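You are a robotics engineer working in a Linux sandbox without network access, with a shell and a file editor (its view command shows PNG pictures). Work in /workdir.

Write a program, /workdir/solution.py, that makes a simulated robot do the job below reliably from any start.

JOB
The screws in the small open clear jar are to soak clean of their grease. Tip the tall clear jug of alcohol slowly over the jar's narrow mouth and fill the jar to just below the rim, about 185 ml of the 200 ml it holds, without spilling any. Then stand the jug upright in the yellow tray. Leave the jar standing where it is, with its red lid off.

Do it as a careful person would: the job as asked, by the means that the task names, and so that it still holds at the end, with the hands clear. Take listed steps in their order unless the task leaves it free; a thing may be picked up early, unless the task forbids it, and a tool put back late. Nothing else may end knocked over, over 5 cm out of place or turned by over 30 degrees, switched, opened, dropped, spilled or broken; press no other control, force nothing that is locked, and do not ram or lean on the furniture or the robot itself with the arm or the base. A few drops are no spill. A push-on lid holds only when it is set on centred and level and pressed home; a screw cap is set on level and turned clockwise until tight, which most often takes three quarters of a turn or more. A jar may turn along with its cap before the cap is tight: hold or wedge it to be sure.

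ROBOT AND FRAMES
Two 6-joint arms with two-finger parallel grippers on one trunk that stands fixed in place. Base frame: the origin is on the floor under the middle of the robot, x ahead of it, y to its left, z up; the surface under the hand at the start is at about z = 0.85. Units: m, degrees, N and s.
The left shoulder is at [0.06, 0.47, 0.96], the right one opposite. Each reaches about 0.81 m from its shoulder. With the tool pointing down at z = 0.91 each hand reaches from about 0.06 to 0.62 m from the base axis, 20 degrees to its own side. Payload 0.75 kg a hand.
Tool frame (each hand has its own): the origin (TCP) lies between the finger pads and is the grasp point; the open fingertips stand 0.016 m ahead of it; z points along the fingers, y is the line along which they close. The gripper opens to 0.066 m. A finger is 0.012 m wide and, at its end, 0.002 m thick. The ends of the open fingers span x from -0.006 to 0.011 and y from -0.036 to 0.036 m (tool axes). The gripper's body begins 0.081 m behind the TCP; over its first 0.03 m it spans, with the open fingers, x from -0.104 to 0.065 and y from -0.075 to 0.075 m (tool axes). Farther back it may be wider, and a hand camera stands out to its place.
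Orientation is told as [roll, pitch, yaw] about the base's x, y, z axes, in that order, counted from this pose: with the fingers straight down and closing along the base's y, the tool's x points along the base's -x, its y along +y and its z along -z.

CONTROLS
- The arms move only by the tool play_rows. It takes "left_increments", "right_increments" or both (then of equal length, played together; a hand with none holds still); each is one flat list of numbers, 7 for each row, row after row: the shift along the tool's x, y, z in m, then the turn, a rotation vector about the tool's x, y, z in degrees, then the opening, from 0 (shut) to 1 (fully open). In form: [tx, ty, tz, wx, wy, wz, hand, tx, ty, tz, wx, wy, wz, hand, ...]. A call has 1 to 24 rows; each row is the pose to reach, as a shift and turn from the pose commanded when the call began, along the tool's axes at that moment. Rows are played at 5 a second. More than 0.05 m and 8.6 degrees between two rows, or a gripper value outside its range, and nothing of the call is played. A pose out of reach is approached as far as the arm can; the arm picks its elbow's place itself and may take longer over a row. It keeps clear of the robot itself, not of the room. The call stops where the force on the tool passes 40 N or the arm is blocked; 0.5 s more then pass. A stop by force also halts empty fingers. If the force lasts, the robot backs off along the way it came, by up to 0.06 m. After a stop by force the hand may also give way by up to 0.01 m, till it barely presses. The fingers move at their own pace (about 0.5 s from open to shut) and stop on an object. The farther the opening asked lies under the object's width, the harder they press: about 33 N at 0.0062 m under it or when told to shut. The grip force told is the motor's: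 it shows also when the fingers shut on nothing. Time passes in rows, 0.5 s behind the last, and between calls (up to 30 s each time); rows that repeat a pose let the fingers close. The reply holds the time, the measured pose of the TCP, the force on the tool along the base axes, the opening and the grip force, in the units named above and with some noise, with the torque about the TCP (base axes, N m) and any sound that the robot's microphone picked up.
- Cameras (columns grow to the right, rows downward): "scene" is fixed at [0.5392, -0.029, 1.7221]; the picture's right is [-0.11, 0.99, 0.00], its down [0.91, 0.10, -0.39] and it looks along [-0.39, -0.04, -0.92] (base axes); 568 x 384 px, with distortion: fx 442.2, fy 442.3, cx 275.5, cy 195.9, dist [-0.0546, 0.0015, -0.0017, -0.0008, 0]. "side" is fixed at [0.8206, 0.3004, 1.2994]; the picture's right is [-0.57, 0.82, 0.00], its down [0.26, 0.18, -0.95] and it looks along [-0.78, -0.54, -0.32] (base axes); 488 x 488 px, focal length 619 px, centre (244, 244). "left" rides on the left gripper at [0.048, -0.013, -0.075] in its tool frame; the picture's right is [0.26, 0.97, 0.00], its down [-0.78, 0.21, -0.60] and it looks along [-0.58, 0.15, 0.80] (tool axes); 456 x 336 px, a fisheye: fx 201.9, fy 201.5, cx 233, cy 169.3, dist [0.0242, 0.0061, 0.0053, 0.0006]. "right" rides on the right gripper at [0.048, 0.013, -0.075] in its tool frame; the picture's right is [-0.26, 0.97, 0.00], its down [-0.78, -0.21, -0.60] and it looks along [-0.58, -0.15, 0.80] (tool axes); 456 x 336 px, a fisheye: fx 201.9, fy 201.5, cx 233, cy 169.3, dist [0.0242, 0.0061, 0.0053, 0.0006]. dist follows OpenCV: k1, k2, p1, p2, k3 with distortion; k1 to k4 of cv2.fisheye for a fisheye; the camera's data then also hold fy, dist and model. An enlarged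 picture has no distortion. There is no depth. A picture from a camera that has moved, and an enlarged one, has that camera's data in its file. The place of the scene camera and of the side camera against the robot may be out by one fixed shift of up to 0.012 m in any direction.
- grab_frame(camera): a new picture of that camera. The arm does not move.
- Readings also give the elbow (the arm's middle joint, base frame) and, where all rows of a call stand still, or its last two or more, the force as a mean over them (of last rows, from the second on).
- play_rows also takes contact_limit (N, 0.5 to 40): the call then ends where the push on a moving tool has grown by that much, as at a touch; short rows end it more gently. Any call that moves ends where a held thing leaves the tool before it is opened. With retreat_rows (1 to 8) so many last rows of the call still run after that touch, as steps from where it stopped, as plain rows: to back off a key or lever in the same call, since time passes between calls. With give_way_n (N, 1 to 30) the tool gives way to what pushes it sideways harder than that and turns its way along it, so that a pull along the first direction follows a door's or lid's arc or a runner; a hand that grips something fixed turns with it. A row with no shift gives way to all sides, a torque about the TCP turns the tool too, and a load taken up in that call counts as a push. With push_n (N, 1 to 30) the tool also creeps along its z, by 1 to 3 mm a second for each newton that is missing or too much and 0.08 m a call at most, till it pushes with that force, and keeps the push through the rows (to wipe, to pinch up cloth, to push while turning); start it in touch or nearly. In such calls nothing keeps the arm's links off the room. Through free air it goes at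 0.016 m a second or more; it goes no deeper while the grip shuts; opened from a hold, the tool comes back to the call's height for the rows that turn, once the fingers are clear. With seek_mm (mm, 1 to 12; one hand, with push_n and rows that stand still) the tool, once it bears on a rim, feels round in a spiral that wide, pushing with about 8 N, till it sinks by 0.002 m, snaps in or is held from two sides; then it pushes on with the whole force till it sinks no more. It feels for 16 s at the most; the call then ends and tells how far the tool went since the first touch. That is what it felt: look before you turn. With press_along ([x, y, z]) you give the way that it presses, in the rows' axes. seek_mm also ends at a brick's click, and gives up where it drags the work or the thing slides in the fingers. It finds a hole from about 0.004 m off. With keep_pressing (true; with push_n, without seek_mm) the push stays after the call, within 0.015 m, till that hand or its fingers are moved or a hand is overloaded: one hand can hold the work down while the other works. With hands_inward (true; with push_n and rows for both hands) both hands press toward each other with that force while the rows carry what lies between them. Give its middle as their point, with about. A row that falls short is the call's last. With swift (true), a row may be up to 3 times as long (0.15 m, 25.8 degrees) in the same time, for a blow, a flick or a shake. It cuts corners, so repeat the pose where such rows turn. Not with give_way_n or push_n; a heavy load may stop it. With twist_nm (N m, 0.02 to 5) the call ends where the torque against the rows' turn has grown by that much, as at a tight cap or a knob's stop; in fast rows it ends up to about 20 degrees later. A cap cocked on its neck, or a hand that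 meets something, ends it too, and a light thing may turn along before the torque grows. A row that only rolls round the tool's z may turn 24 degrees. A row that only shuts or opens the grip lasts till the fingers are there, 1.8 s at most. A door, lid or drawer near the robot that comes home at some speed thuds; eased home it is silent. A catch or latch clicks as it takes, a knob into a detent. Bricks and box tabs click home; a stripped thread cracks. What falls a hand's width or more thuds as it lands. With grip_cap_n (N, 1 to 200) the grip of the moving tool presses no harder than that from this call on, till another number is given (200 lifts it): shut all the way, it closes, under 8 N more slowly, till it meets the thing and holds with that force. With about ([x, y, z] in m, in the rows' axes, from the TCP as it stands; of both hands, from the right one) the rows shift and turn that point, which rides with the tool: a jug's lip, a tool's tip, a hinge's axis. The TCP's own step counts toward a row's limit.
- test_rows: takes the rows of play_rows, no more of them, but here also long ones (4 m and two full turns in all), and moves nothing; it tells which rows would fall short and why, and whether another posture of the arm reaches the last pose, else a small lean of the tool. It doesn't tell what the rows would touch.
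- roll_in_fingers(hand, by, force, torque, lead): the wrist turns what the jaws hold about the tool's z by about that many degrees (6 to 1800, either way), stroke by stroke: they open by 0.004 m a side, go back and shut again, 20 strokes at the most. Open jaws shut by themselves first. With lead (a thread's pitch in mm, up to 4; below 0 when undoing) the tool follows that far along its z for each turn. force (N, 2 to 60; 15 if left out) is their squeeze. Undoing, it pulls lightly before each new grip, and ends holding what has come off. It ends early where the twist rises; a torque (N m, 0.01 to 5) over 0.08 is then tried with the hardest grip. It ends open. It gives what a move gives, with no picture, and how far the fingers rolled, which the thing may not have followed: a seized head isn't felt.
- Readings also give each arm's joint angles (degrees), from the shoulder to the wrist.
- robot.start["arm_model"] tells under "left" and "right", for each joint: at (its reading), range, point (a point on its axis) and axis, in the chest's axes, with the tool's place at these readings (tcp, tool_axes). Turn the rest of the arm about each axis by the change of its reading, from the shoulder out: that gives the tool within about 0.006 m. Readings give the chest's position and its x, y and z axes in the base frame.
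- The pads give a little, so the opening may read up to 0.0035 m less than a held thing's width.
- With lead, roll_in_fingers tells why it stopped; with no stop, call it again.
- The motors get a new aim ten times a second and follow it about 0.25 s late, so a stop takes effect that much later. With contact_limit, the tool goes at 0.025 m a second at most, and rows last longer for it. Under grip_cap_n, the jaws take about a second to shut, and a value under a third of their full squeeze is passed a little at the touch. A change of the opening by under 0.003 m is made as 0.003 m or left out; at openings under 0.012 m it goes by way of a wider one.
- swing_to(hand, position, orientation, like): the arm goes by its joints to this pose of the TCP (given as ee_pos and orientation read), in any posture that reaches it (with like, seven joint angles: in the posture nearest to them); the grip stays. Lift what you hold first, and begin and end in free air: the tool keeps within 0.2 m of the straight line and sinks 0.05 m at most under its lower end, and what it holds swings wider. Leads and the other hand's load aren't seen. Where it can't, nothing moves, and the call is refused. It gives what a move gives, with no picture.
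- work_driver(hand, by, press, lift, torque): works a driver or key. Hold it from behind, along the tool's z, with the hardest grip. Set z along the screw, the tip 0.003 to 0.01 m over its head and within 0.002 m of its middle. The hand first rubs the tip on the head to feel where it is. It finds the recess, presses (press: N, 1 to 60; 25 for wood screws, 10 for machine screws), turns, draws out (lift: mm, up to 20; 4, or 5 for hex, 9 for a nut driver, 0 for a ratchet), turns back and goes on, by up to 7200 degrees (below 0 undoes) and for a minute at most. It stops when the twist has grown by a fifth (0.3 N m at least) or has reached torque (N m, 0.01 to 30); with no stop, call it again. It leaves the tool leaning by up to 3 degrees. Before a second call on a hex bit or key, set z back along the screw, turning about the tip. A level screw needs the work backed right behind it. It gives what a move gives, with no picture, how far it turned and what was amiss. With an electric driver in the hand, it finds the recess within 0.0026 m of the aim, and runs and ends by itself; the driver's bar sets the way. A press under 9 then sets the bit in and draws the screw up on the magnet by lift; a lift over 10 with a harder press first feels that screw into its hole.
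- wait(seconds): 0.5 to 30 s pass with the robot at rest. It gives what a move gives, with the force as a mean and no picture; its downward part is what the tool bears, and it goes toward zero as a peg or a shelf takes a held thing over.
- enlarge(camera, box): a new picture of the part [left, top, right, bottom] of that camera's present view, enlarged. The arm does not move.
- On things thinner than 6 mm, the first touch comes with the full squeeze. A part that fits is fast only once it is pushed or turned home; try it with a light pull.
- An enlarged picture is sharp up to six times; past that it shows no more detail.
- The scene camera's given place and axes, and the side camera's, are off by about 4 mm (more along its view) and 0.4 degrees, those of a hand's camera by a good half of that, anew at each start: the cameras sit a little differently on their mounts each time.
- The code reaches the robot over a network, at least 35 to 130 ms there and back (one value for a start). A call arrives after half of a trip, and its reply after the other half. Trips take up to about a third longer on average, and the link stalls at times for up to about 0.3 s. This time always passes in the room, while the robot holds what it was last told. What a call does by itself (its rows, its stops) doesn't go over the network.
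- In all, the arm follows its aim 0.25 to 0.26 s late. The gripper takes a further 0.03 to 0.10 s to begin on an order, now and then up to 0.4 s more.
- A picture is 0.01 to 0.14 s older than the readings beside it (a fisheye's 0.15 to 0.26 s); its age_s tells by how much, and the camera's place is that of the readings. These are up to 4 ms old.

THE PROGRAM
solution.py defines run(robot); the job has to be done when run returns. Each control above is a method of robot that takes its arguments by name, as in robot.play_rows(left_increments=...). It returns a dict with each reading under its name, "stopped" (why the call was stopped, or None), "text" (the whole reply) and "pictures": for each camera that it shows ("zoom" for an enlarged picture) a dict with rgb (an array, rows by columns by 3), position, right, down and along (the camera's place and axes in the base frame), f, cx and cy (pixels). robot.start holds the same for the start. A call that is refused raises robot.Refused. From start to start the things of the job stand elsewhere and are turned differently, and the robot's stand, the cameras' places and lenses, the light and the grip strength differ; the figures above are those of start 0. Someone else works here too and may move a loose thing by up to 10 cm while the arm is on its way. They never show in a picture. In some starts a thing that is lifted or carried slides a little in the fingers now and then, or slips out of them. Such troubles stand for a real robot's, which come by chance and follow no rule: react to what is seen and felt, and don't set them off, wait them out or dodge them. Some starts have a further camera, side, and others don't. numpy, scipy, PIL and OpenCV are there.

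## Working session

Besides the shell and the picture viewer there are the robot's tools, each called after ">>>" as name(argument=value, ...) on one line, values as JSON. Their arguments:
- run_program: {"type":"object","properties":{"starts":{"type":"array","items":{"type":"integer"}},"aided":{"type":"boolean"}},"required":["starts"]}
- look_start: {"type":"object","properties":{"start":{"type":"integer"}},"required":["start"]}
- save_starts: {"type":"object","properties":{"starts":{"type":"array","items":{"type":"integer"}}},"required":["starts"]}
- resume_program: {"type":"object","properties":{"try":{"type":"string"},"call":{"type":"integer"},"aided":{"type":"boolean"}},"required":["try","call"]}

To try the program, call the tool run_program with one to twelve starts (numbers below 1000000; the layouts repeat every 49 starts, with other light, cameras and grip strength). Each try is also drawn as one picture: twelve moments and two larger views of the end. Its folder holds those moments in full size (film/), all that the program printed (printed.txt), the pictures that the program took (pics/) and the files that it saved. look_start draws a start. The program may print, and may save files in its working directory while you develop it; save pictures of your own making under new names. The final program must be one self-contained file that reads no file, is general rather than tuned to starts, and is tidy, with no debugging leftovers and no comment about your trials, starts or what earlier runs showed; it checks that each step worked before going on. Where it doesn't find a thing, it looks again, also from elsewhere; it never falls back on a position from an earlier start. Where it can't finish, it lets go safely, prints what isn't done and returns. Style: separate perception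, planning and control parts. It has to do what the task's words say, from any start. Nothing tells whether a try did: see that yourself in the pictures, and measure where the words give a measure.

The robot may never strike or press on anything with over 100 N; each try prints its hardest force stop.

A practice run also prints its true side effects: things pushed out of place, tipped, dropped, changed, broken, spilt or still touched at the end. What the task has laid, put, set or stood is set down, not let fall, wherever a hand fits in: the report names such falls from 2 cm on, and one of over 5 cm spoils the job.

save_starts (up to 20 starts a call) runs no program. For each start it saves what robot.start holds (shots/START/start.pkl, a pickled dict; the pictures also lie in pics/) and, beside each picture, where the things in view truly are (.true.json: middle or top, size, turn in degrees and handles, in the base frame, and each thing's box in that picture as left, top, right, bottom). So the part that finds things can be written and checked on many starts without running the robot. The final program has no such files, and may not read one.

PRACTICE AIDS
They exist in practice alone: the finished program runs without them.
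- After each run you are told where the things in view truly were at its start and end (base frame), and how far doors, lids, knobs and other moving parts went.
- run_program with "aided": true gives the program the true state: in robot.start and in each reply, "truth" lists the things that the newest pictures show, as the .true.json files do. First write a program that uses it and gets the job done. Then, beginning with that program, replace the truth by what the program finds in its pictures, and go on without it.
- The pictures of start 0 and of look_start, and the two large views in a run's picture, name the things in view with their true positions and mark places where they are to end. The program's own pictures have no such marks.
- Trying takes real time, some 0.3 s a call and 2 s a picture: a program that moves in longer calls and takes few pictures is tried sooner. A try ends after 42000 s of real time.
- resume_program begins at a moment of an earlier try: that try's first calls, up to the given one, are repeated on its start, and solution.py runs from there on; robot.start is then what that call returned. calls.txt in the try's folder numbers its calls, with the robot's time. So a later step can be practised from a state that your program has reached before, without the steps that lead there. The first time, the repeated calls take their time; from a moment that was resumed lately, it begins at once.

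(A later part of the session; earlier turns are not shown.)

>>> run_program(starts=[24,38,25,1,21,14,28,30,37,16,11,5], aided=true)

```text
start 24: the program ran to its end; ended at 99 s after 86 calls; force stops 0; side effects: none; picture: runs/015_start24/film.png
truly, at the start (base frame, m): alcohol jug middle [0.416, -0.123, 0.91], turned 173.0 degrees; screw jar middle [0.464, 0.04, 0.891], turned 168.0 degrees; kitting tray floor top [0.275, -0.113, 0.853], turned -90.0 degrees; kitting tray middle [0.275, -0.113, 0.865], turned -90.0 degrees; lid middle [0.35, 0.25, 0.857], turned -90.0 degrees; test cube middle [0.55, 0.1, 0.865], turned -80.0 degrees; power bank middle [0.55, -0.27, 0.86], turned 10.0 degrees; power bank middle [0.56, -0.12, 0.86], turned -10.0 degrees; test cube middle [0.58, 0.03, 0.865], turned -105.0 degrees; battery drawer middle [0.39, -0.321, 0.743], slid to 0.0 (shut 0.0, open 0.32)
truly, at the end (base frame, m): alcohol jug middle [0.28, -0.11, 0.914], turned -173.0 degrees; screw jar middle [0.464, 0.04, 0.891], turned 168.0 degrees; kitting tray floor top [0.275, -0.113, 0.853], turned -90.0 degrees; lid middle [0.35, 0.25, 0.857], turned -90.0 degrees; hub bearing middle [0.56, 0.36, 0.875], slid to 0.0 (shut 0.0, open 0.006); cable lug middle [0.562, 0.555, 0.856], turned -78.0 degrees; wheel hub middle [0.56, 0.36, 0.861], turned -90.0 degrees
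truly, parts that move: battery drawer slides from 0 (shut) to 320 (open) mm: 0 at the start, 0 to 0 on the way, 0 at the end; hub bearing slides from 0 (shut) to 6 (open) mm: 0 at the start, 0 to 0 on the way, 0 at the end; load stand ram slides from 0 (shut) to 60 (open) mm: -0 at the start, -0 to -0 on the way, -0 at the end; load stand zero button slides from 0 (shut) to 3 (open) mm: -0 at the start, -0 to -0 on the way, -0 at the end; wheel drawer slides from 0 (shut) to 320 (open) mm: 0 at the start, 0 to 0 on the way, 0 at the end; arbor press ram slides from 0 (shut) to 60 (open) mm: -0 at the start, -0 to -0 on the way, -0 at the end; arbor press lever turns from 0 (shut) to 75 (open) degrees: -0 at the start, -0 to -0 on the way, -0 at the end; crimper ram slides from 0 (shut) to 47 (open) mm: -0 at the start, -0 to -0 on the way, -0 at the end
Done: the jar holds about 191 ml and the jug stands in the tray.

start 38: the program ran to its end; ended at 211 s after 163 calls; force stops 0; side effects: none; picture: runs/015_start38/film.png
truly, at the start (base frame, m): alcohol jug middle [0.429, -0.179, 0.91], turned -87.0 degrees; screw jar middle [0.502, 0.183, 0.891], turned -31.0 degrees; kitting tray floor top [0.321, -0.004, 0.853], turned 88.0 degrees; kitting tray middle [0.321, -0.004, 0.865], turned 88.0 degrees; lid middle [0.4, 0.25, 0.857], turned -90.0 degrees; test cube middle [0.6, 0.1, 0.865], turned -80.0 degrees; test cube middle [0.63, 0.03, 0.865], turned -105.0 degrees; power bank middle [0.61, -0.12, 0.86], turned -10.0 degrees
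truly, at the end (base frame, m): alcohol jug middle [0.32, -0.014, 0.914], turned -100.0 degrees; screw jar middle [0.502, 0.183, 0.891], turned -31.0 degrees; kitting tray floor top [0.321, -0.004, 0.853], turned 88.0 degrees; lid middle [0.4, 0.25, 0.857], turned -90.0 degrees
truly, parts that move: battery drawer slides from 0 (shut) to 320 (open) mm: 0 at the start, 0 to 0 on the way, 0 at the end; wheel drawer slides from 0 (shut) to 320 (open) mm: 0 at the start, 0 to 0 on the way, 0 at the end; load stand zero button slides from 0 (shut) to 3 (open) mm: -0 at the start, -0 to -0 on the way, -0 at the end; load stand ram slides from 0 (shut) to 60 (open) mm: -0 at the start, -0 to -0 on the way, -0 at the end; frame drawer slides from 0 (shut) to 320 (open) mm: 0 at the start, 0 to 0 on the way, 0 at the end; hub bearing slides from 0 (shut) to 6 (open) mm: 0 at the start, 0 to 0 on the way, 0 at the end; arbor press ram slides from 0 (shut) to 60 (open) mm: -0 at the start, -0 to -0 on the way, -0 at the end; arbor press lever turns from 0 (shut) to 75 (open) degrees: -0 at the start, -0 to -0 on the way, -0 at the end
Done: the jar holds about 190 ml and the jug stands in the tray.

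start 25: the program ran to its end; ended at 95 s after 83 calls; force stops 0; side effects: none; picture: runs/015_start25/film.png
truly, at the start (base frame, m): alcohol jug middle [0.442, -0.126, 0.91], turned 124.0 degrees; screw jar middle [0.436, 0.044, 0.891], turned -151.0 degrees; kitting tray floor top [0.275, 0.011, 0.853], turned -90.0 degrees; kitting tray middle [0.275, 0.011, 0.865], turned -90.0 degrees; lid middle [0.35, 0.25, 0.857], turned -90.0 degrees; test cube middle [0.55, 0.1, 0.865], turned -80.0 degrees; power bank middle [0.56, -0.12, 0.86], turned -10.0 degrees; power bank middle [0.55, -0.27, 0.86], turned 10.0 degrees; test cube middle [0.58, 0.03, 0.865], turned -105.0 degrees; hub bearing middle [0.58, 0.275, 0.875], slid to 0.0 (shut 0.0, open 0.006)
truly, at the end (base frame, m): alcohol jug middle [0.28, 0.014, 0.914], turned 151.0 degrees; screw jar middle [0.436, 0.044, 0.891], turned -151.0 degrees; kitting tray floor top [0.275, 0.011, 0.853], turned -90.0 degrees; lid middle [0.35, 0.25, 0.857], turned -90.0 degrees; hub bearing middle [0.56, 0.36, 0.875], slid to 0.0 (shut 0.0, open 0.006); cable lug middle [0.562, 0.555, 0.856], turned -78.0 degrees
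truly, parts that move: hub bearing slides from 0 (shut) to 6 (open) mm: 0 at the start, 0 to 0 on the way, 0 at the end; battery drawer slides from 0 (shut) to 320 (open) mm: 0 at the start, 0 to 0 on the way, 0 at the end; load stand ram slides from 0 (shut) to 60 (open) mm: -0 at the start, -0 to -0 on the way, -0 at the end; load stand zero button slides from 0 (shut) to 3 (open) mm: -0 at the start, -0 to -0 on the way, -0 at the end; wheel drawer slides from 0 (shut) to 320 (open) mm: 0 at the start, 0 to 0 on the way, 0 at the end; load stand lever turns from 0 (shut) to 75 (open) degrees: -0 at the start, -0 to -0 on the way, -0 at the end; arbor press ram slides from 0 (shut) to 60 (open) mm: -0 at the start, -0 to -0 on the way, -0 at the end; arbor press lever turns from 0 (shut) to 75 (open) degrees: -0 at the start, -0 to -0 on the way, -0 at the end
Done: the jar holds about 195 ml and the jug stands in the tray.

start 1: the program ran to its end; ended at 102 s after 86 calls; force stops 0; side effects: none; picture: runs/015_start1/film.png
truly, at the start (base frame, m): alcohol jug middle [0.422, -0.201, 0.91], turned -5.0 degrees; screw jar middle [0.498, 0.016, 0.891], turned 158.0 degrees; kitting tray floor top [0.35, 0.047, 0.853], turned 88.0 degrees; kitting tray middle [0.35, 0.047, 0.865], turned 88.0 degrees; lid middle [0.35, 0.25, 0.857], turned -90.0 degrees; test cube middle [0.55, 0.1, 0.865], turned -80.0 degrees; power bank middle [0.56, -0.12, 0.86], turned -10.0 degrees; test cube middle [0.58, 0.03, 0.865], turned -105.0 degrees; power bank middle [0.55, -0.27, 0.86], turned 10.0 degrees; hub bearing middle [0.58, 0.275, 0.875], slid to 0.0 (shut 0.0, open 0.006)
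truly, at the end (base frame, m): alcohol jug middle [0.356, 0.029, 0.914], turned 62.0 degrees; screw jar middle [0.498, 0.016, 0.891], turned 158.0 degrees; kitting tray floor top [0.35, 0.047, 0.853], turned 88.0 degrees; lid middle [0.35, 0.25, 0.857], turned -90.0 degrees; hub bearing middle [0.56, 0.36, 0.875], slid to 0.0 (shut 0.0, open 0.006); cable lug middle [0.562, 0.555, 0.856], turned -78.0 degrees
truly, parts that move: hub bearing slides from 0 (shut) to 6 (open) mm: 0 at the start, 0 to 0 on the way, 0 at the end; battery drawer slides from 0 (shut) to 320 (open) mm: 0 at the start, 0 to 0 on the way, 0 at the end; wheel drawer slides from 0 (shut) to 320 (open) mm: 0 at the start, 0 to 0 on the way, 0 at the end; load stand ram slides from 0 (shut) to 60 (open) mm: -0 at the start, -0 to -0 on the way, -0 at the end; load stand zero button slides from 0 (shut) to 3 (open) mm: -0 at the start, -0 to -0 on the way, -0 at the end; load stand lever turns from 0 (shut) to 75 (open) degrees: -0 at the start, -0 to -0 on the way, -0 at the end; frame drawer slides from 0 (shut) to 320 (open) mm: 0 at the start, 0 to 0 on the way, 0 at the end; arbor press ram slides from 0 (shut) to 60 (open) mm: -0 at the start, -0 to -0 on the way, -0 at the end
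Done: the jar holds about 192 ml and the jug stands in the tray.

start 21: the program ran to its end; ended at 101 s after 85 calls; force stops 0; side effects: none; picture: runs/015_start21/film.png
truly, at the start (base frame, m): alcohol jug middle [0.489, -0.188, 0.91], turned -79.0 degrees; screw jar middle [0.491, -0.014, 0.891], turned 122.0 degrees; kitting tray floor top [0.351, 0.007, 0.853], turned -88.0 degrees; kitting tray middle [0.351, 0.007, 0.865], turned -88.0 degrees; lid middle [0.4, 0.2, 0.857], turned -90.0 degrees; power bank middle [0.61, -0.17, 0.86], turned -10.0 degrees; test cube middle [0.6, 0.05, 0.865], turned -80.0 degrees; power bank middle [0.6, -0.32, 0.86], turned 10.0 degrees
truly, at the end (base frame, m): alcohol jug middle [0.362, 0.012, 0.914], turned -26.0 degrees; screw jar middle [0.491, -0.014, 0.891], turned 122.0 degrees; kitting tray floor top [0.351, 0.007, 0.853], turned -88.0 degrees; lid middle [0.4, 0.2, 0.857], turned -90.0 degrees
truly, parts that move: battery drawer slides from 0 (shut) to 320 (open) mm: 0 at the start, 0 to 0 on the way, 0 at the end; load stand ram slides from 0 (shut) to 60 (open) mm: -0 at the start, -0 to -0 on the way, -0 at the end; load stand zero button slides from 0 (shut) to 3 (open) mm: -0 at the start, -0 to -0 on the way, -0 at the end; load stand lever turns from 0 (shut) to 75 (open) degrees: -0 at the start, -0 to -0 on the way, -0 at the end; wheel drawer slides from 0 (shut) to 320 (open) mm: 0 at the start, 0 to 0 on the way, 0 at the end; arbor press ram slides from 0 (shut) to 60 (open) mm: -0 at the start, -0 to -0 on the way, -0 at the end; hub bearing slides from 0 (shut) to 6 (open) mm: 0 at the start, 0 to 0 on the way, 0 at the end; arbor press lever turns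 from 0 (shut) to 75 (open) degrees: -0 at the start, -0 to -0 on the way, -0 at the end
Done: the jar holds about 185 ml and the jug stands in the tray.

start 14: the program ran to its end; ended at 196 s after 162 calls; force stops 0; side effects: none; picture: runs/015_start14/film.png
truly, at the start (base frame, m): alcohol jug middle [0.3, -0.205, 0.91], turned 101.0 degrees; screw jar middle [0.472, 0.083, 0.891], turned -98.0 degrees; kitting tray floor top [0.287, -0.022, 0.853], turned 82.0 degrees; kitting tray middle [0.287, -0.022, 0.865], turned 82.0 degrees; lid middle [0.35, 0.2, 0.857], turned -90.0 degrees; power bank middle [0.56, -0.17, 0.86], turned -10.0 degrees; test cube middle [0.55, 0.05, 0.865], turned -80.0 degrees; power bank middle [0.55, -0.32, 0.86], turned 10.0 degrees; test cube middle [0.58, -0.02, 0.865], turned -105.0 degrees; hub bearing middle [0.58, 0.225, 0.875], slid to 0.0 (shut 0.0, open 0.006); battery drawer middle [0.39, -0.371, 0.743], slid to 0.0 (shut 0.0, open 0.32); wheel hub middle [0.58, 0.225, 0.861], turned -90.0 degrees
truly, at the end (base frame, m): alcohol jug middle [0.298, -0.007, 0.914], turned 65.0 degrees; screw jar middle [0.472, 0.083, 0.891], turned -97.0 degrees; kitting tray floor top [0.287, -0.022, 0.853], turned 82.0 degrees; lid middle [0.35, 0.2, 0.857], turned -90.0 degrees; cable lug middle [0.562, 0.505, 0.856], turned -78.0 degrees; cable lug middle [0.55, 0.58, 0.856], turned -90.0 degrees; battery drawer middle [0.39, -0.371, 0.743], slid to 0.0 (shut 0.0, open 0.32)
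truly, parts that move: hub bearing slides from 0 (shut) to 6 (open) mm: 0 at the start, 0 to 0 on the way, 0 at the end; battery drawer slides from 0 (shut) to 320 (open) mm: 0 at the start, 0 to 0 on the way, 0 at the end; wheel drawer slides from 0 (shut) to 320 (open) mm: 0 at the start, 0 to 0 on the way, 0 at the end; load stand zero button slides from 0 (shut) to 3 (open) mm: -0 at the start, -0 to -0 on the way, -0 at the end; arbor press ram slides from 0 (shut) to 60 (open) mm: -0 at the start, -0 to -0 on the way, -0 at the end; load stand ram slides from 0 (shut) to 60 (open) mm: -0 at the start, -0 to -0 on the way, -0 at the end; crimper lever turns from 0 (shut) to 75 (open) degrees: -0 at the start, -0 to -0 on the way, -0 at the end; crimper ram slides from 0 (shut) to 47 (open) mm: -0 at the start, -0 to -0 on the way, -0 at the end
Done: the jar holds about 186 ml and the jug stands in the tray.

start 28: the program ran to its end; ended at 430 s after 341 calls; force stops 0; side effects: spilled 147 ml or g; spilled 147 ml, and the words allow no drop; something was spilt; picture: runs/015_start28/film.png
truly, at the start (base frame, m): alcohol jug middle [0.401, -0.178, 0.91], turned -134.0 degrees; screw jar middle [0.479, 0.173, 0.891], turned 74.0 degrees; kitting tray floor top [0.319, 0.043, 0.853], turned 69.0 degrees; kitting tray middle [0.319, 0.043, 0.865], turned 69.0 degrees; lid middle [0.35, 0.3, 0.857], turned -90.0 degrees; test cube middle [0.55, 0.15, 0.865], turned -80.0 degrees; power bank middle [0.56, -0.07, 0.86], turned -10.0 degrees; test cube middle [0.58, 0.08, 0.865], turned -105.0 degrees; power bank middle [0.55, -0.22, 0.86], turned 10.0 degrees; hub bearing middle [0.58, 0.325, 0.875], slid to 0.0 (shut 0.0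, open 0.006)
truly, at the end (base frame, m): alcohol jug middle [0.299, 0.049, 0.914], turned -110.0 degrees; screw jar middle [0.479, 0.173, 0.891], turned 75.0 degrees; kitting tray floor top [0.292, 0.059, 0.853], turned 58.0 degrees; lid middle [0.35, 0.3, 0.857], turned -90.0 degrees; hub bearing middle [0.56, 0.41, 0.875], slid to 0.0 (shut 0.0, open 0.006); wheel hub middle [0.56, 0.41, 0.861], turned -90.0 degrees
truly, parts that move: hub bearing slides from 0 (shut) to 6 (open) mm: 0 at the start, 0 to 0 on the way, 0 at the end; battery drawer slides from 0 (shut) to 320 (open) mm: 0 at the start, 0 to 0 on the way, 0 at the end; wheel drawer slides from 0 (shut) to 320 (open) mm: 0 at the start, 0 to 0 on the way, 0 at the end; load stand ram slides from 0 (shut) to 60 (open) mm: -0 at the start, -0 to -0 on the way, 0 at the end; load stand zero button slides from 0 (shut) to 3 (open) mm: -0 at the start, -0 to -0 on the way, -0 at the end; frame drawer slides from 0 (shut) to 320 (open) mm: 0 at the start, 0 to 0 on the way, 0 at the end; arbor press ram slides from 0 (shut) to 60 (open) mm: -0 at the start, -0 to -0 on the way, 0 at the end; load stand lever turns from 0 (shut) to 75 (open) degrees: -0 at the start, -0 to -0 on the way, -0 at the end
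A step failed, because the left arm was stopped (stopped in row 6 (left hand): the held thing left the tool; the commanded pose is now the measured one)
A step failed, because the jug is not where it stood
Pouring from another direction, because the cameras do not agree that the lip is over the jar
Pouring from another direction, because the level in the jar does not rise
A step failed, because the jug has slid too far in the fingers
Done: the jar holds about 186 ml (reckoned, not seen) and the jug stands in the tray.

start 30: the program ran to its end; ended at 101 s after 83 calls; force stops 0; side effects: none; picture: runs/015_start30/film.png
truly, at the start (base frame, m): alcohol jug middle [0.47, -0.149, 0.91], turned -18.0 degrees; screw jar middle [0.395, 0.078, 0.891], turned -104.0 degrees; kitting tray floor top [0.326, -0.101, 0.853], turned -92.0 degrees; kitting tray middle [0.326, -0.101, 0.865], turned -92.0 degrees; lid middle [0.4, 0.25, 0.857], turned -90.0 degrees; power bank middle [0.61, -0.12, 0.86], turned -10.0 degrees; power bank middle [0.6, -0.27, 0.86], turned 10.0 degrees; hub bearing middle [0.61, 0.36, 0.875], slid to 0.0 (shut 0.0, open 0.006); cable lug middle [0.612, 0.555, 0.856], turned -78.0 degrees
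truly, at the end (base frame, m): alcohol jug middle [0.32, -0.097, 0.914], turned 13.0 degrees; screw jar middle [0.395, 0.077, 0.891], turned -104.0 degrees; kitting tray floor top [0.326, -0.1, 0.853], turned -92.0 degrees; lid middle [0.4, 0.25, 0.857], turned -90.0 degrees
truly, parts that move: hub bearing slides from 0 (shut) to 6 (open) mm: 0 at the start, 0 to 0 on the way, 0 at the end; battery drawer slides from 0 (shut) to 320 (open) mm: 0 at the start, 0 to 0 on the way, 0 at the end; load stand ram slides from 0 (shut) to 60 (open) mm: -0 at the start, -0 to -0 on the way, -0 at the end; load stand zero button slides from 0 (shut) to 3 (open) mm: -0 at the start, -0 to -0 on the way, -0 at the end; wheel drawer slides from 0 (shut) to 320 (open) mm: 0 at the start, 0 to 0 on the way, 0 at the end; load stand lever turns from 0 (shut) to 75 (open) degrees: -0 at the start, -0 to -0 on the way, -0 at the end; arbor press ram slides from 0 (shut) to 60 (open) mm: -0 at the start, -0 to -0 on the way, -0 at the end; frame drawer slides from 0 (shut) to 320 (open) mm: 0 at the start, 0 to 0 on the way, 0 at the end
Done: the jar holds about 185 ml and the jug stands in the tray.

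start 37: the program ran to its end; ended at 216 s after 166 calls; force stops 0; side effects: none; picture: runs/015_start37/film.png
truly, at the start (base frame, m): alcohol jug middle [0.438, -0.101, 0.91], turned 7.0 degrees; screw jar middle [0.47, 0.074, 0.891], turned 177.0 degrees; kitting tray floor top [0.275, -0.063, 0.853], turned -90.0 degrees; lid middle [0.35, 0.15, 0.857], turned -90.0 degrees; kitting tray middle [0.275, -0.063, 0.865], turned -90.0 degrees; power bank middle [0.56, -0.22, 0.86], turned -10.0 degrees; test cube middle [0.55, 0.0, 0.865], turned -80.0 degrees; hub bearing middle [0.58, 0.175, 0.875], slid to 0.0 (shut 0.0, open 0.006); test cube middle [0.58, -0.07, 0.865], turned -105.0 degrees; hub bearing middle [0.56, 0.26, 0.875], slid to 0.0 (shut 0.0, open 0.006); wheel hub middle [0.58, 0.175, 0.861], turned -90.0 degrees; power bank middle [0.55, -0.37, 0.86], turned 10.0 degrees; wheel hub middle [0.56, 0.26, 0.861], turned -90.0 degrees
truly, at the end (base frame, m): alcohol jug middle [0.266, -0.02, 0.914], turned -35.0 degrees; screw jar middle [0.47, 0.074, 0.891], turned 177.0 degrees; kitting tray floor top [0.275, -0.063, 0.853], turned -90.0 degrees; cable lug middle [0.55, 0.53, 0.856], turned -90.0 degrees; cable lug middle [0.562, 0.455, 0.856], turned -78.0 degrees; battery drawer middle [0.39, -0.421, 0.743], slid to 0.0 (shut 0.0, open 0.32); power bank middle [0.55, -0.37, 0.86], turned 10.0 degrees; lid middle [0.35, 0.15, 0.857], turned -90.0 degrees
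truly, parts that move: hub bearing slides from 0 (shut) to 6 (open) mm: 0 at the start, 0 to 0 on the way, 0 at the end; battery drawer slides from 0 (shut) to 320 (open) mm: 0 at the start, 0 to 0 on the way, 0 at the end; arbor press ram slides from 0 (shut) to 60 (open) mm: -0 at the start, -0 to -0 on the way, -0 at the end; load stand ram slides from 0 (shut) to 60 (open) mm: -0 at the start, -0 to -0 on the way, -0 at the end; load stand zero button slides from 0 (shut) to 3 (open) mm: -0 at the start, -0 to -0 on the way, -0 at the end; crimper ram slides from 0 (shut) to 47 (open) mm: -0 at the start, -0 to -0 on the way, -0 at the end; crimper lever turns from 0 (shut) to 75 (open) degrees: -0 at the start, -0 to -0 on the way, -0 at the end; load stand lever turns from 0 (shut) to 75 (open) degrees: -0 at the start, -0 to -0 on the way, -0 at the end
Done: the jar holds about 184 ml and the jug stands in the tray.

start 16: the program ran to its end; ended at 160 s after 125 calls; force stops 0; side effects: none; picture: runs/015_start16/film.png
truly, at the start (base frame, m): alcohol jug middle [0.457, -0.112, 0.91], turned -8.0 degrees; screw jar middle [0.447, 0.007, 0.891], turned 107.0 degrees; kitting tray floor top [0.273, 0.059, 0.853], turned 91.0 degrees; kitting tray middle [0.273, 0.059, 0.865], turned 91.0 degrees; lid middle [0.35, 0.25, 0.857], turned -90.0 degrees; test cube middle [0.55, 0.1, 0.865], turned -80.0 degrees; power bank middle [0.56, -0.12, 0.86], turned -10.0 degrees; test cube middle [0.58, 0.03, 0.865], turned -105.0 degrees; power bank middle [0.55, -0.27, 0.86], turned 10.0 degrees; hub bearing middle [0.58, 0.275, 0.875], slid to 0.0 (shut 0.0, open 0.006); wheel hub middle [0.58, 0.275, 0.861], turned -90.0 degrees
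truly, at the end (base frame, m): alcohol jug middle [0.279, 0.031, 0.914], turned 99.0 degrees; screw jar middle [0.447, 0.007, 0.891], turned 107.0 degrees; kitting tray floor top [0.273, 0.059, 0.853], turned 91.0 degrees; lid middle [0.35, 0.25, 0.857], turned -90.0 degrees; hub bearing middle [0.56, 0.36, 0.875], slid to 0.0 (shut 0.0, open 0.006); cable lug middle [0.562, 0.555, 0.856], turned -78.0 degrees
truly, parts that move: hub bearing slides from 0 (shut) to 6 (open) mm: 0 at the start, 0 to 0 on the way, 0 at the end; battery drawer slides from 0 (shut) to 320 (open) mm: 0 at the start, 0 to 0 on the way, 0 at the end; load stand ram slides from 0 (shut) to 60 (open) mm: -0 at the start, -0 to -0 on the way, -0 at the end; load stand zero button slides from 0 (shut) to 3 (open) mm: -0 at the start, -0 to -0 on the way, -0 at the end; load stand lever turns from 0 (shut) to 75 (open) degrees: -0 at the start, -0 to -0 on the way, -0 at the end; wheel drawer slides from 0 (shut) to 320 (open) mm: 0 at the start, 0 to 0 on the way, 0 at the end; arbor press ram slides from 0 (shut) to 60 (open) mm: -0 at the start, -0 to -0 on the way, -0 at the end; arbor press lever turns from 0 (shut) to 75 (open) degrees: -0 at the start, -0 to -0 on the way, -0 at the end
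A step failed, because the tray is not where it stood
Done: the jar holds about 189 ml and the jug stands in the tray.

start 11: the program ran to its end; ended at 184 s after 158 calls; force stops 0; side effects: none; picture: runs/015_start11/film.png
truly, at the start (base frame, m): alcohol jug middle [0.446, -0.08, 0.91], turned 24.0 degrees; screw jar middle [0.483, 0.048, 0.891], turned 123.0 degrees; kitting tray floor top [0.275, -0.019, 0.853], turned -90.0 degrees; kitting tray middle [0.275, -0.019, 0.865], turned -90.0 degrees; lid middle [0.35, 0.3, 0.857], turned -90.0 degrees; power bank middle [0.55, -0.22, 0.86], turned 10.0 degrees; power bank middle [0.56, -0.07, 0.86], turned -10.0 degrees; test cube middle [0.55, 0.15, 0.865], turned -80.0 degrees; test cube middle [0.58, 0.08, 0.865], turned -105.0 degrees; battery drawer middle [0.39, -0.271, 0.743], slid to 0.0 (shut 0.0, open 0.32)
truly, at the end (base frame, m): alcohol jug middle [0.277, -0.025, 0.914], turned 63.0 degrees; screw jar middle [0.483, 0.048, 0.891], turned 123.0 degrees; kitting tray floor top [0.275, -0.019, 0.853], turned -90.0 degrees; lid middle [0.35, 0.3, 0.857], turned -90.0 degrees; hub bearing middle [0.56, 0.41, 0.875], slid to 0.0 (shut 0.0, open 0.006); wheel hub middle [0.56, 0.41, 0.861], turned -90.0 degrees
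truly, parts that move: battery drawer slides from 0 (shut) to 320 (open) mm: 0 at the start, 0 to 0 on the way, 0 at the end; hub bearing slides from 0 (shut) to 6 (open) mm: 0 at the start, 0 to 0 on the way, 0 at the end; load stand ram slides from 0 (shut) to 60 (open) mm: -0 at the start, -0 to -0 on the way, -0 at the end; load stand zero button slides from 0 (shut) to 3 (open) mm: -0 at the start, -0 to -0 on the way, -0 at the end; wheel drawer slides from 0 (shut) to 320 (open) mm: 0 at the start, 0 to 0 on the way, 0 at the end; arbor press ram slides from 0 (shut) to 60 (open) mm: -0 at the start, -0 to -0 on the way, -0 at the end; load stand lever turns from 0 (shut) to 75 (open) degrees: -0 at the start, -0 to -0 on the way, -0 at the end; frame drawer slides from 0 (shut) to 320 (open) mm: 0 at the start, 0 to 0 on the way, 0 at the end
A step failed, because the jar is out of reach
Done: the jar holds about 189 ml and the jug stands in the tray.

start 5: the program ran to its end; ended at 108 s after 95 calls; force stops 0; side effects: none; picture: runs/015_start5/film.png
truly, at the start (base frame, m): alcohol jug middle [0.479, 0.14, 0.91], turned 44.0 degrees; screw jar middle [0.505, 0.257, 0.891], turned -170.0 degrees; kitting tray floor top [0.322, 0.053, 0.853], turned -91.0 degrees; lid middle [0.4, 0.3, 0.857], turned -90.0 degrees; kitting tray middle [0.322, 0.053, 0.865], turned -91.0 degrees; test cube middle [0.6, 0.15, 0.865], turned -80.0 degrees
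truly, at the end (base frame, m): alcohol jug middle [0.319, 0.048, 0.914], turned 71.0 degrees; screw jar middle [0.505, 0.257, 0.891], turned -170.0 degrees; kitting tray floor top [0.322, 0.053, 0.853], turned -91.0 degrees; lid middle [0.4, 0.3, 0.857], turned -90.0 degrees
truly, parts that move: hub bearing slides from 0 (shut) to 6 (open) mm: 0 at the start, 0 to 0 on the way, 0 at the end; arbor press ram slides from 0 (shut) to 60 (open) mm: -0 at the start, -0 to -0 on the way, -0 at the end; load stand zero button slides from 0 (shut) to 3 (open) mm: -0 at the start, -0 to -0 on the way, -0 at the end; arbor press lever turns from 0 (shut) to 75 (open) degrees: -0 at the start, -0 to -0 on the way, -0 at the end; load stand ram slides from 0 (shut) to 60 (open) mm: -0 at the start, -0 to -0 on the way, -0 at the end; crimper ram slides from 0 (shut) to 47 (open) mm: -0 at the start, -0 to -0 on the way, -0 at the end; crimper lever turns from 0 (shut) to 75 (open) degrees: -0 at the start, -0 to -0 on the way, -0 at the end; battery drawer slides from 0 (shut) to 320 (open) mm: 0 at the start, 0 to 0 on the way, 0 at the end
Done: the jar holds about 186 ml and the jug stands in the tray.
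```

```bash
cd /workdir; sed 's/ ([0-9.]*s)$//' runs/015_start28/log.txt | cut -c1-175 | grep -v "follow .* n [0-9] " | awk 'NR<=150' | grep -v "find_tray\|jug_surface" | cut -c1-165
```

```text
  4.2 #1 follow left n 18 err [ 2.   2.6 -0.1] 1.0 ease 14 z 1.1501 F 12
  9.0 #2 follow right n 21 err [ 1.5 -3.2 -0.1] 1.2 ease -4 z 1.1501 F 14
  9.0 #7 survey jug [ 397.7 -169.5  970. ] jar [475.6 183.  917. ] tray [317.5  49.8 879.7]
  9.0 #7 plan_leg right lean 20 pours False tray False cost 4.3
 15.3 #8 follow right n 17 err [-7.7  4.  -0. ] 0.6 ease 15 z 1.0248 F 5
 15.3 #9 fit_jug [  3.3 -13.1   1.2] lean 0.6 q 0.59
 17.4 #11 fit_jug [ 0.8  1.2 -0.9] lean 0.3 q 0.67
 17.4 #11 reach_for offset [  4.1 -11.9   0.3] up [-0.0086  0.0127  0.9999] V 283
 20.0 #13 fit_jug [-0.8  0.9 -1. ] lean 0.1 q 0.58
 22.9 #16 search_held_jug [-1.2  0.8  2.9] q 0.56
 22.9 #16 track centre [ -0.1 -39.  -29.1] axis [-0.34 -0.03 -0.94] depth 28.6 q 0.56 gap 0.0051 tilt 0.8 1
 24.8 #18 track centre [ -1.  -39.6 -28.4] axis [-0.315 -0.027 -0.949] depth 28.3 q 0.54 gap 0.0043 tilt 1.0 1
 25.9 #20 track centre [ -1.1 -39.5 -28.3] axis [-0.315 -0.027 -0.949] depth 28.2 q 0.54 gap 0.0043 tilt 0.7 1
 25.9 #21 track centre [ -1.1 -39.6 -28.3] axis [-0.316 -0.027 -0.949] depth 28.2 q 0.53 gap 0.0043 tilt 0.7 1
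 29.2 #22 follow right n 11 err [-1.9  0.7 -0.7] 0.4 ease 32 z 0.9634 F 28
 29.2 #23 track centre [ -1.  -39.6 -28.5] axis [-0.315 -0.024 -0.949] depth 28.3 q 0.53 gap 0.0043 tilt 0.5 0
 30.4 #25 track centre [ -0.9 -39.6 -28.5] axis [-0.316 -0.024 -0.949] depth 28.3 q 0.54 gap 0.0043 tilt 0.4 1
 44.4 #34 let_go 
 44.4 #34 set_down at [441.2 -27.5 969.3] vs plan [ 1.2  2.5 -0.7]
 49.8 #35 follow right n 24 err [ 4.1 -3.5 -1.5] 1.0 ease 14 z 1.1487 F 14
 49.8 #40 survey jug [441.3 -26.4 970. ] jar [475.6 183.  917. ] tray [317.6  49.8 879.4]
 49.8 #40 plan_leg left lean 30 pours False tray False cost 2.6
 55.3 #41 follow left n 13 err [-5.4 -5.6  1.4] 0.6 ease 15 z 1.1296 F 16
 58.5 #42 follow left n 13 err [-5.7 -0.8  1.2] 0.1 ease 28 z 1.0601 F 20
 58.5 #43 fit_jug [ -5.9 -22.7  23.9] lean 6.6 q 0.70
 61.0 #45 fit_jug [ 7.1  7.6 -5.6] lean 0.7 q 0.67
 61.0 #45 reach_for offset [  1.2 -15.1  18.2] up [-0.0168  0.1106  0.9937] V 288
 63.8 #46 follow left n 10 err [-1.2 -0.8  0.9] 0.4 ease 14 z 0.9655 F 6
 63.8 #47 fit_jug [ 1.7  7.1 -2.4] lean 0.5 q 0.55
 65.0 #49 fit_jug [-0.5  2.3  3.2] lean 0.2 q 0.52
 66.1 #51 fit_jug [-0.3 -0.9 -0.5] lean 0.0 q 0.58
 69.1 #54 search_held_jug [-3.8 -2.1 -2. ] q 0.51
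 69.1 #54 track centre [ -1.9  39.2 -21.4] axis [-0.481  0.014 -0.877] depth 20.3 q 0.51 gap 0.0051 tilt 1.5 2
 71.0 #56 track centre [ -1.7  39.3 -21.1] axis [-0.469  0.024 -0.883] depth 20.4 q 0.52 gap 0.005 tilt 0.8 1
 72.1 #58 track centre [ -1.7  39.4 -21. ] axis [-0.468  0.025 -0.884] depth 20.3 q 0.53 gap 0.005 tilt 0.6 1
 72.1 #59 track centre [ -1.7  39.4 -21. ] axis [-0.468  0.025 -0.884] depth 20.3 q 0.53 gap 0.005 tilt 0.6 1
 75.0 #60 follow SETBACK the left arm was stopped (stopped in row 6 (left hand): the held thing left the tool; the commanded pose is now the measured one)
 78.8 #62 let_go 
 84.2 #63 follow left n 24 err [ 2.3  1.9 -2.1] 1.4 ease 14 z 1.1481 F 13
 84.2 #68 survey jug [409.3 -38.  970. ] jar [475.5 182.9 917. ] tray [298.2  58.5 880.8]
 84.2 #68 plan_leg left lean 30 pours False tray False cost 3.3
 90.0 #69 follow left n 14 err [-3.2 -8.4  2.6] 0.7 ease 15 z 1.1255 F 14
 93.4 #70 follow left n 14 err [-3.1 -2.2  1.8] 0.7 ease 34 z 1.0586 F 21
 93.4 #71 fit_jug [47.5 -8.9 -9.3] lean 4.1 q 0.40
 93.4 #71 reach_for SETBACK the jug is not where it stood
 97.1 #72 follow left n 14 err [ 0.   2.3 -0.6] 0.4 ease 33 z 1.1253 F 17
100.5 #73 follow left n 14 err [ 0.8  1.8 -2.6] 0.9 ease 14 z 1.1476 F 12
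100.5 #78 survey jug [349.6 -60.2 970. ] jar [475.6 183.  917. ] tray [289.3  65.3 881.5]
100.5 #78 plan_leg left lean 20 pours False tray False cost 2.4
106.6 #79 follow left n 14 err [-3.  -5.7  0.9] 0.9 ease 14 z 1.1313 F 16
110.0 #80 follow left n 14 err [-4.1 -1.2  2.6] 0.8 ease 24 z 1.0589 F 22
110.0 #81 fit_jug [-11.9 -26.5  22.2] lean 6.9 q 0.63
112.6 #83 fit_jug [11.   6.3 -5.7] lean 1.5 q 0.66
112.6 #83 reach_for offset [ -0.9 -20.2  16.5] up [0.0054 0.123  0.9924] V 132
115.4 #84 follow left n 10 err [-0.8  2.3 -1. ] 0.5 ease 12 z 0.9594 F 6
115.4 #85 fit_jug [2.9 8.6 0.1] lean 1.0 q 0.56
116.6 #87 fit_jug [-0.6  1.   2.3] lean 0.1 q 0.56
119.6 #90 search_held_jug [-2.4  1.5  0.1] q 0.55
119.6 #90 track centre [ -2.   39.6 -27.5] axis [-0.383  0.015 -0.924] depth 26.8 q 0.55 gap 0.005 tilt 1.6 2
122.5 #91 follow left n 10 err [ 2.7  1.5 -2.8] 1.0 ease 19 z 1.0066 F 10
122.5 #92 track centre [ -1.8  39.6 -27.4] axis [-0.379  0.022 -0.925] depth 26.9 q 0.53 gap 0.005 tilt 1.2 1
123.6 #94 track centre [ -1.8  39.6 -27.4] axis [-0.379  0.023 -0.925] depth 26.9 q 0.53 gap 0.005 tilt 1.1 1
123.6 #95 track centre [ -1.8  39.6 -27.3] axis [-0.379  0.023 -0.925] depth 26.9 q 0.53 gap 0.005 tilt 1.1 1
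128.9 #96 follow left n 20 err [ 0.5 -2.5 -3.1] 0.6 ease 20 z 1.0211 F 15
128.9 #97 track centre [ -1.8  39.5 -27.4] axis [-0.377  0.027 -0.926] depth 27.1 q 0.52 gap 0.005 tilt 2.2 3
133.6 #98 follow left n 20 err [ 0.3 -1.  -2.4] 1.1 ease 26 z 0.9874 F 6
133.6 #99 track centre [ -0.1  40.4 -26.3] axis [-0.31   0.036 -0.95 ] depth 26.5 q 0.51 gap 0.004 tilt 4.5 8
134.7 #101 track centre [ -0.2  40.3 -26.4] axis [-0.309  0.036 -0.95 ] depth 26.6 q 0.52 gap 0.004 tilt 0.5 3
151.0 #113 let_go 
151.0 #113 set_down at [324.9 413.7 955.9] vs plan [  4.9  -6.3 -14.1]
153.4 #119 survey jug [324.5 403.5 970. ] jar [475.6 183.  917. ] tray [289.3  65.3 881.8]
153.4 #119 plan_leg left lean 0 pours True tray True cost 0.2
158.4 #121 fit_jug [ -5.6 -27.3   5.6] lean 6.9 q 0.59
160.6 #123 fit_jug [ 6.1  1.9 -1.5] lean 1.6 q 0.62
160.6 #123 reach_for offset [  0.4 -25.4   4.1] up [-0.0338  0.1031  0.9941] V 123
163.6 #124 follow left n 11 err [-0.1 -2.1 -1. ] 0.1 ease 34 z 0.9425 F 6
163.6 #125 fit_jug [-2.   8.7 -2.3] lean 0.8 q 0.59
164.8 #127 fit_jug [0.3 1.  2.3] lean 0.2 q 0.60
166.0 #129 fit_jug [ 0.2 -0.1 -0.2] lean 0.2 q 0.61
169.0 #132 search_held_jug [ 0.1  1.4 -0.5] q 0.54
169.0 #132 track centre [  3.8  41.5 -31.1] axis [ 0.023 -0.011 -1.   ] depth 30.7 q 0.54 gap 0.0025 tilt 2.9 2
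170.8 #134 track centre [  3.9  41.5 -31.1] axis [ 0.023 -0.01  -1.   ] depth 30.8 q 0.54 gap 0.0025 tilt 2.8 2
170.8 #135 track centre [  3.8  41.5 -31.1] axis [ 0.023 -0.011 -1.   ] depth 30.7 q 0.55 gap 0.0025 tilt 2.8 2
175.8 #138 follow left n 16 err [2.1 0.5 0.6] 0.6 ease 36 z 1.0196 F 15
175.8 #139 track centre [  3.9  41.5 -31. ] axis [ 0.024 -0.011 -1.   ] depth 30.7 q 0.54 gap 0.0025 tilt 12.0 13
179.7 #140 follow left n 16 err [-1.9  2.1  1.6] 0.9 ease 15 z 1.0838 F 27
179.7 #141 track centre [  4.   41.2 -31.3] axis [ 0.015 -0.008 -1.   ] depth 31.0 q 0.53 gap 0.0025 tilt 27.6 28
183.8 #142 follow right n 17 err [-6.2 10.6 -1.1] 1.3 ease 15 z 1.0946 F 18
187.9 #143 follow right n 17 err [-6.4  2.4  5.5] 1.2 ease 42 z 1.0260 F 14
187.9 #146 take_places yaw 100.0 skew 0 brim 68.9 seen [  7.5 -10.9   3.3] [-0.0128  0.0019  0.9999] eye 102 0.29
191.8 #147 follow left n 13 err [-2.9 -1.8 -1.9] 0.5 ease 16 z 1.0380 F 4
191.8 #148 track centre [  4.6  41.3 -31.4] axis [-0.006  0.008 -1.   ] depth 31.7 q 0.51 gap 0.0025 tilt 62.6 65
191.8 #149 track centre [  4.6  41.2 -31.4] axis [-0.007  0.009 -1.   ] depth 31.7 q 0.51 gap 0.0025 tilt 62.7 65
191.8 #151 measure 1 exp [  0.2   2.4  35.5  62.7] obs [ 15.1   2.3  39.4  63.1] -> [ 15.1   2.3  39.4  63.0] gap 19.1 hand - above -
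194.8 #153 track centre [  4.7  41.2 -31.7] axis [-0.005  0.008 -1.   ] depth 32.0 q 0.51 gap 0.0025 tilt 63.1 65
194.8 #155 measure 0 exp [  1.4  -0.4  22.1  63.4] obs [  8.9 -15.0  13.5  66.2] -> [  7.4  -9.1  15.2  64.8] gap 1.5 hand - above -
194.8 #156 track centre [  4.7  41.2 -31.6] axis [-0.006  0.008 -1.   ] depth 31.9 q 0.51 gap 0.0025 tilt 63.0 65
194.8 #158 measure 0 exp [  6.6 -10.2  14.7  64.7] obs [  5.5  -9.5  19.2  65.8] -> [  5.7  -9.7  18.3  65.2] gap 5.3 hand - above -
194.8 #159 track centre [  4.7  41.2 -31.6] axis [-0.006  0.008 -1.   ] depth 31.9 q 0.52 gap 0.0025 tilt 63.0 65
194.8 #159 tilt after 65.3
199.4 #160 follow left n 13 err [0.8 3.2 1.8] 0.8 ease 15 z 1.0825 F 27
199.4 #161 track centre [  4.1  41.1 -31.4] axis [ 0.018 -0.009 -1.   ] depth 31.1 q 0.53 gap 0.0025 tilt 27.1 28
203.6 #163 follow right n 17 err [-0.5  0.1 -0.8] 0.8 ease 43 z 1.1016 F 19
207.6 #164 follow right n 17 err [ 3.3 -3.6 -2.1] 1.0 ease 14 z 1.1481 F 13
210.5 #167 track centre [  3.2  41.7 -27.3] axis [-0.026  0.009 -1.   ] depth 27.6 q 0.53 gap 0.0024 tilt 29.2 30
214.8 #168 follow right n 18 err [-4.7  7.7  1.4] 0.9 ease 14 z 1.0959 F 18
219.1 #169 follow right n 18 err [-6.2  2.6  6.1] 0.9 ease 38 z 1.0163 F 21
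219.1 #172 take_places yaw 120.0 skew 0 brim 68.9 seen [  6.2 -11.    2.7] [-0.0117  0.0037  0.9999] eye 87 0.25
222.8 #173 follow left n 12 err [ 0.2 -2.2 -2. ] 0.4 ease 20 z 1.0386 F 19
222.8 #174 track centre [  3.8  42.  -22.6] axis [-0.027  0.02  -0.999] depth 23.3 q 0.52 gap 0.0024 tilt 62.7 66
222.8 #175 track centre [  3.8  42.  -22.5] axis [-0.027  0.021 -0.999] depth 23.3 q 0.52 gap 0.0024 tilt 62.8 66
222.8 #177 measure 1 exp [ -4.8   0.7  33.2  62.8] obs [-28.2   0.5  23.7  65.6] -> [-28.3   6.4  25.9  64.8] gap 25.1 hand 24.5 above 6.4
226.3 #178 follow left n 12 err [-1.3 -2.1 -1.2] 0.6 ease 21 z 1.0315 F 17
226.3 #179 track centre [  3.8  42.  -22.6] axis [-0.026  0.02  -0.999] depth 23.3 q 0.51 gap 0.0024 tilt 61.4 65
226.3 #181 measure 1 exp [  0.3   1.2  21.7  63.4] obs [  3.0  -4.6  17.5  63.3] -> [  2.4   0.6  19.8  63.3] gap 6.8 hand 24.5 above 0.2
228.4 #183 track centre [  3.9  42.  -22.5] axis [-0.027  0.023 -0.999] depth 23.4 q 0.51 gap 0.0024 tilt 63.5 67
228.4 #185 measure 0 exp [  0.7   0.8  14.9  65.5] obs [ -0.9   3.4  15.8  65.4] -> [ -0.7   9.3  19.1  65.4] gap 8.5 hand 24.5 above 14.9
228.4 #186 track centre [  3.9  42.  -22.5] axis [-0.027  0.022 -0.999] depth 23.3 q 0.51 gap 0.0024 tilt 63.4 67
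228.4 #188 measure 1 exp [ -0.7   9.3  18.9  65.4] obs [ -1.0   3.0  14.9  65.4] -> [ -0.9  11.2  18.6  65.4] gap 8.1 hand 24.5 above 12.5
228.4 #188 plan_portion V 123 brim 68.9 start 65.4 peak 84.0 rows 23 amount 115
234.6 #189 follow left n 23 err [-0.5 -0.4 -0.1] 0.5 ease 25 z 1.0292 F 10
234.6 #193 jar_content expected 86 seen 112 level -26.0 clear 0.19
234.6 #194 track centre [  3.8  41.7 -22.8] axis [-0.029  0.015 -0.999] depth 23.3 q 0.50 gap 0.0019 tilt 70.8 76
234.6 #195 measure 1 exp [  1.5   0.7  15.5  72.7] obs [ -1.5  -5.3  13.8  73.9] -> [ -0.8   0.7  15.9  72.9] gap 9.3 
234.6 #195 plan_portion V 39 brim 79.1 start 72.9 peak 84.0 rows 12 amount 74
238.8 #196 follow left n 12 err [-1.   0.7  1.5] 0.1 ease 30 z 1.0299 F 11
238.8 #200 jar_content expected 119 seen 119 level -23.5 clear 0.21
238.8 #201 track centre [  3.8  41.6 -22.9] axis [-0.028  0.014 -1.   ] depth 23.4 q 0.49 gap 0.0019 tilt 70.9 76
238.8 #202 measure 1 exp [  2.6   0.5  16.1  73.0] obs [  2.7  -4.8  14.0  74.1] -> [  2.8   0.5  16.0  73.2] gap 8.6 
238.8 #202 plan_portion V 31 brim 80.3 start 73.2 peak 84.0 rows 11 amount 67
242.7 #203 follow left n 11 err [-0.5  0.4 -0.4] 0.3 ease 30 z 1.0279 F 9
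242.7 #207 jar_content expected 121 seen 122 level -22.5 clear 0.17
242.7 #208 track centre [  3.8  41.6 -23. ] axis [-0.028  0.013 -1.   ] depth 23.4 q 0.49 gap 0.0019 tilt 70.8 76
242.7 #209 measure 1 exp [  1.9  -0.4  14.1  73.2] obs [  1.1   3.6  13.8  74.4] -> [  1.2  -0.4  12.7  73.4] gap 5.9 
242.7 #209 plan_portion V 28 brim 80.8 start 73.4 peak 84.0 rows 11 amount 64
246.6 #210 follow left n 11 err [ 1.1  0.2 -0.6] 0.2 ease 29 z 1.0289 F 10
246.6 #214 jar_content expected 123 seen 120 level -23.0 clear 0.18
```

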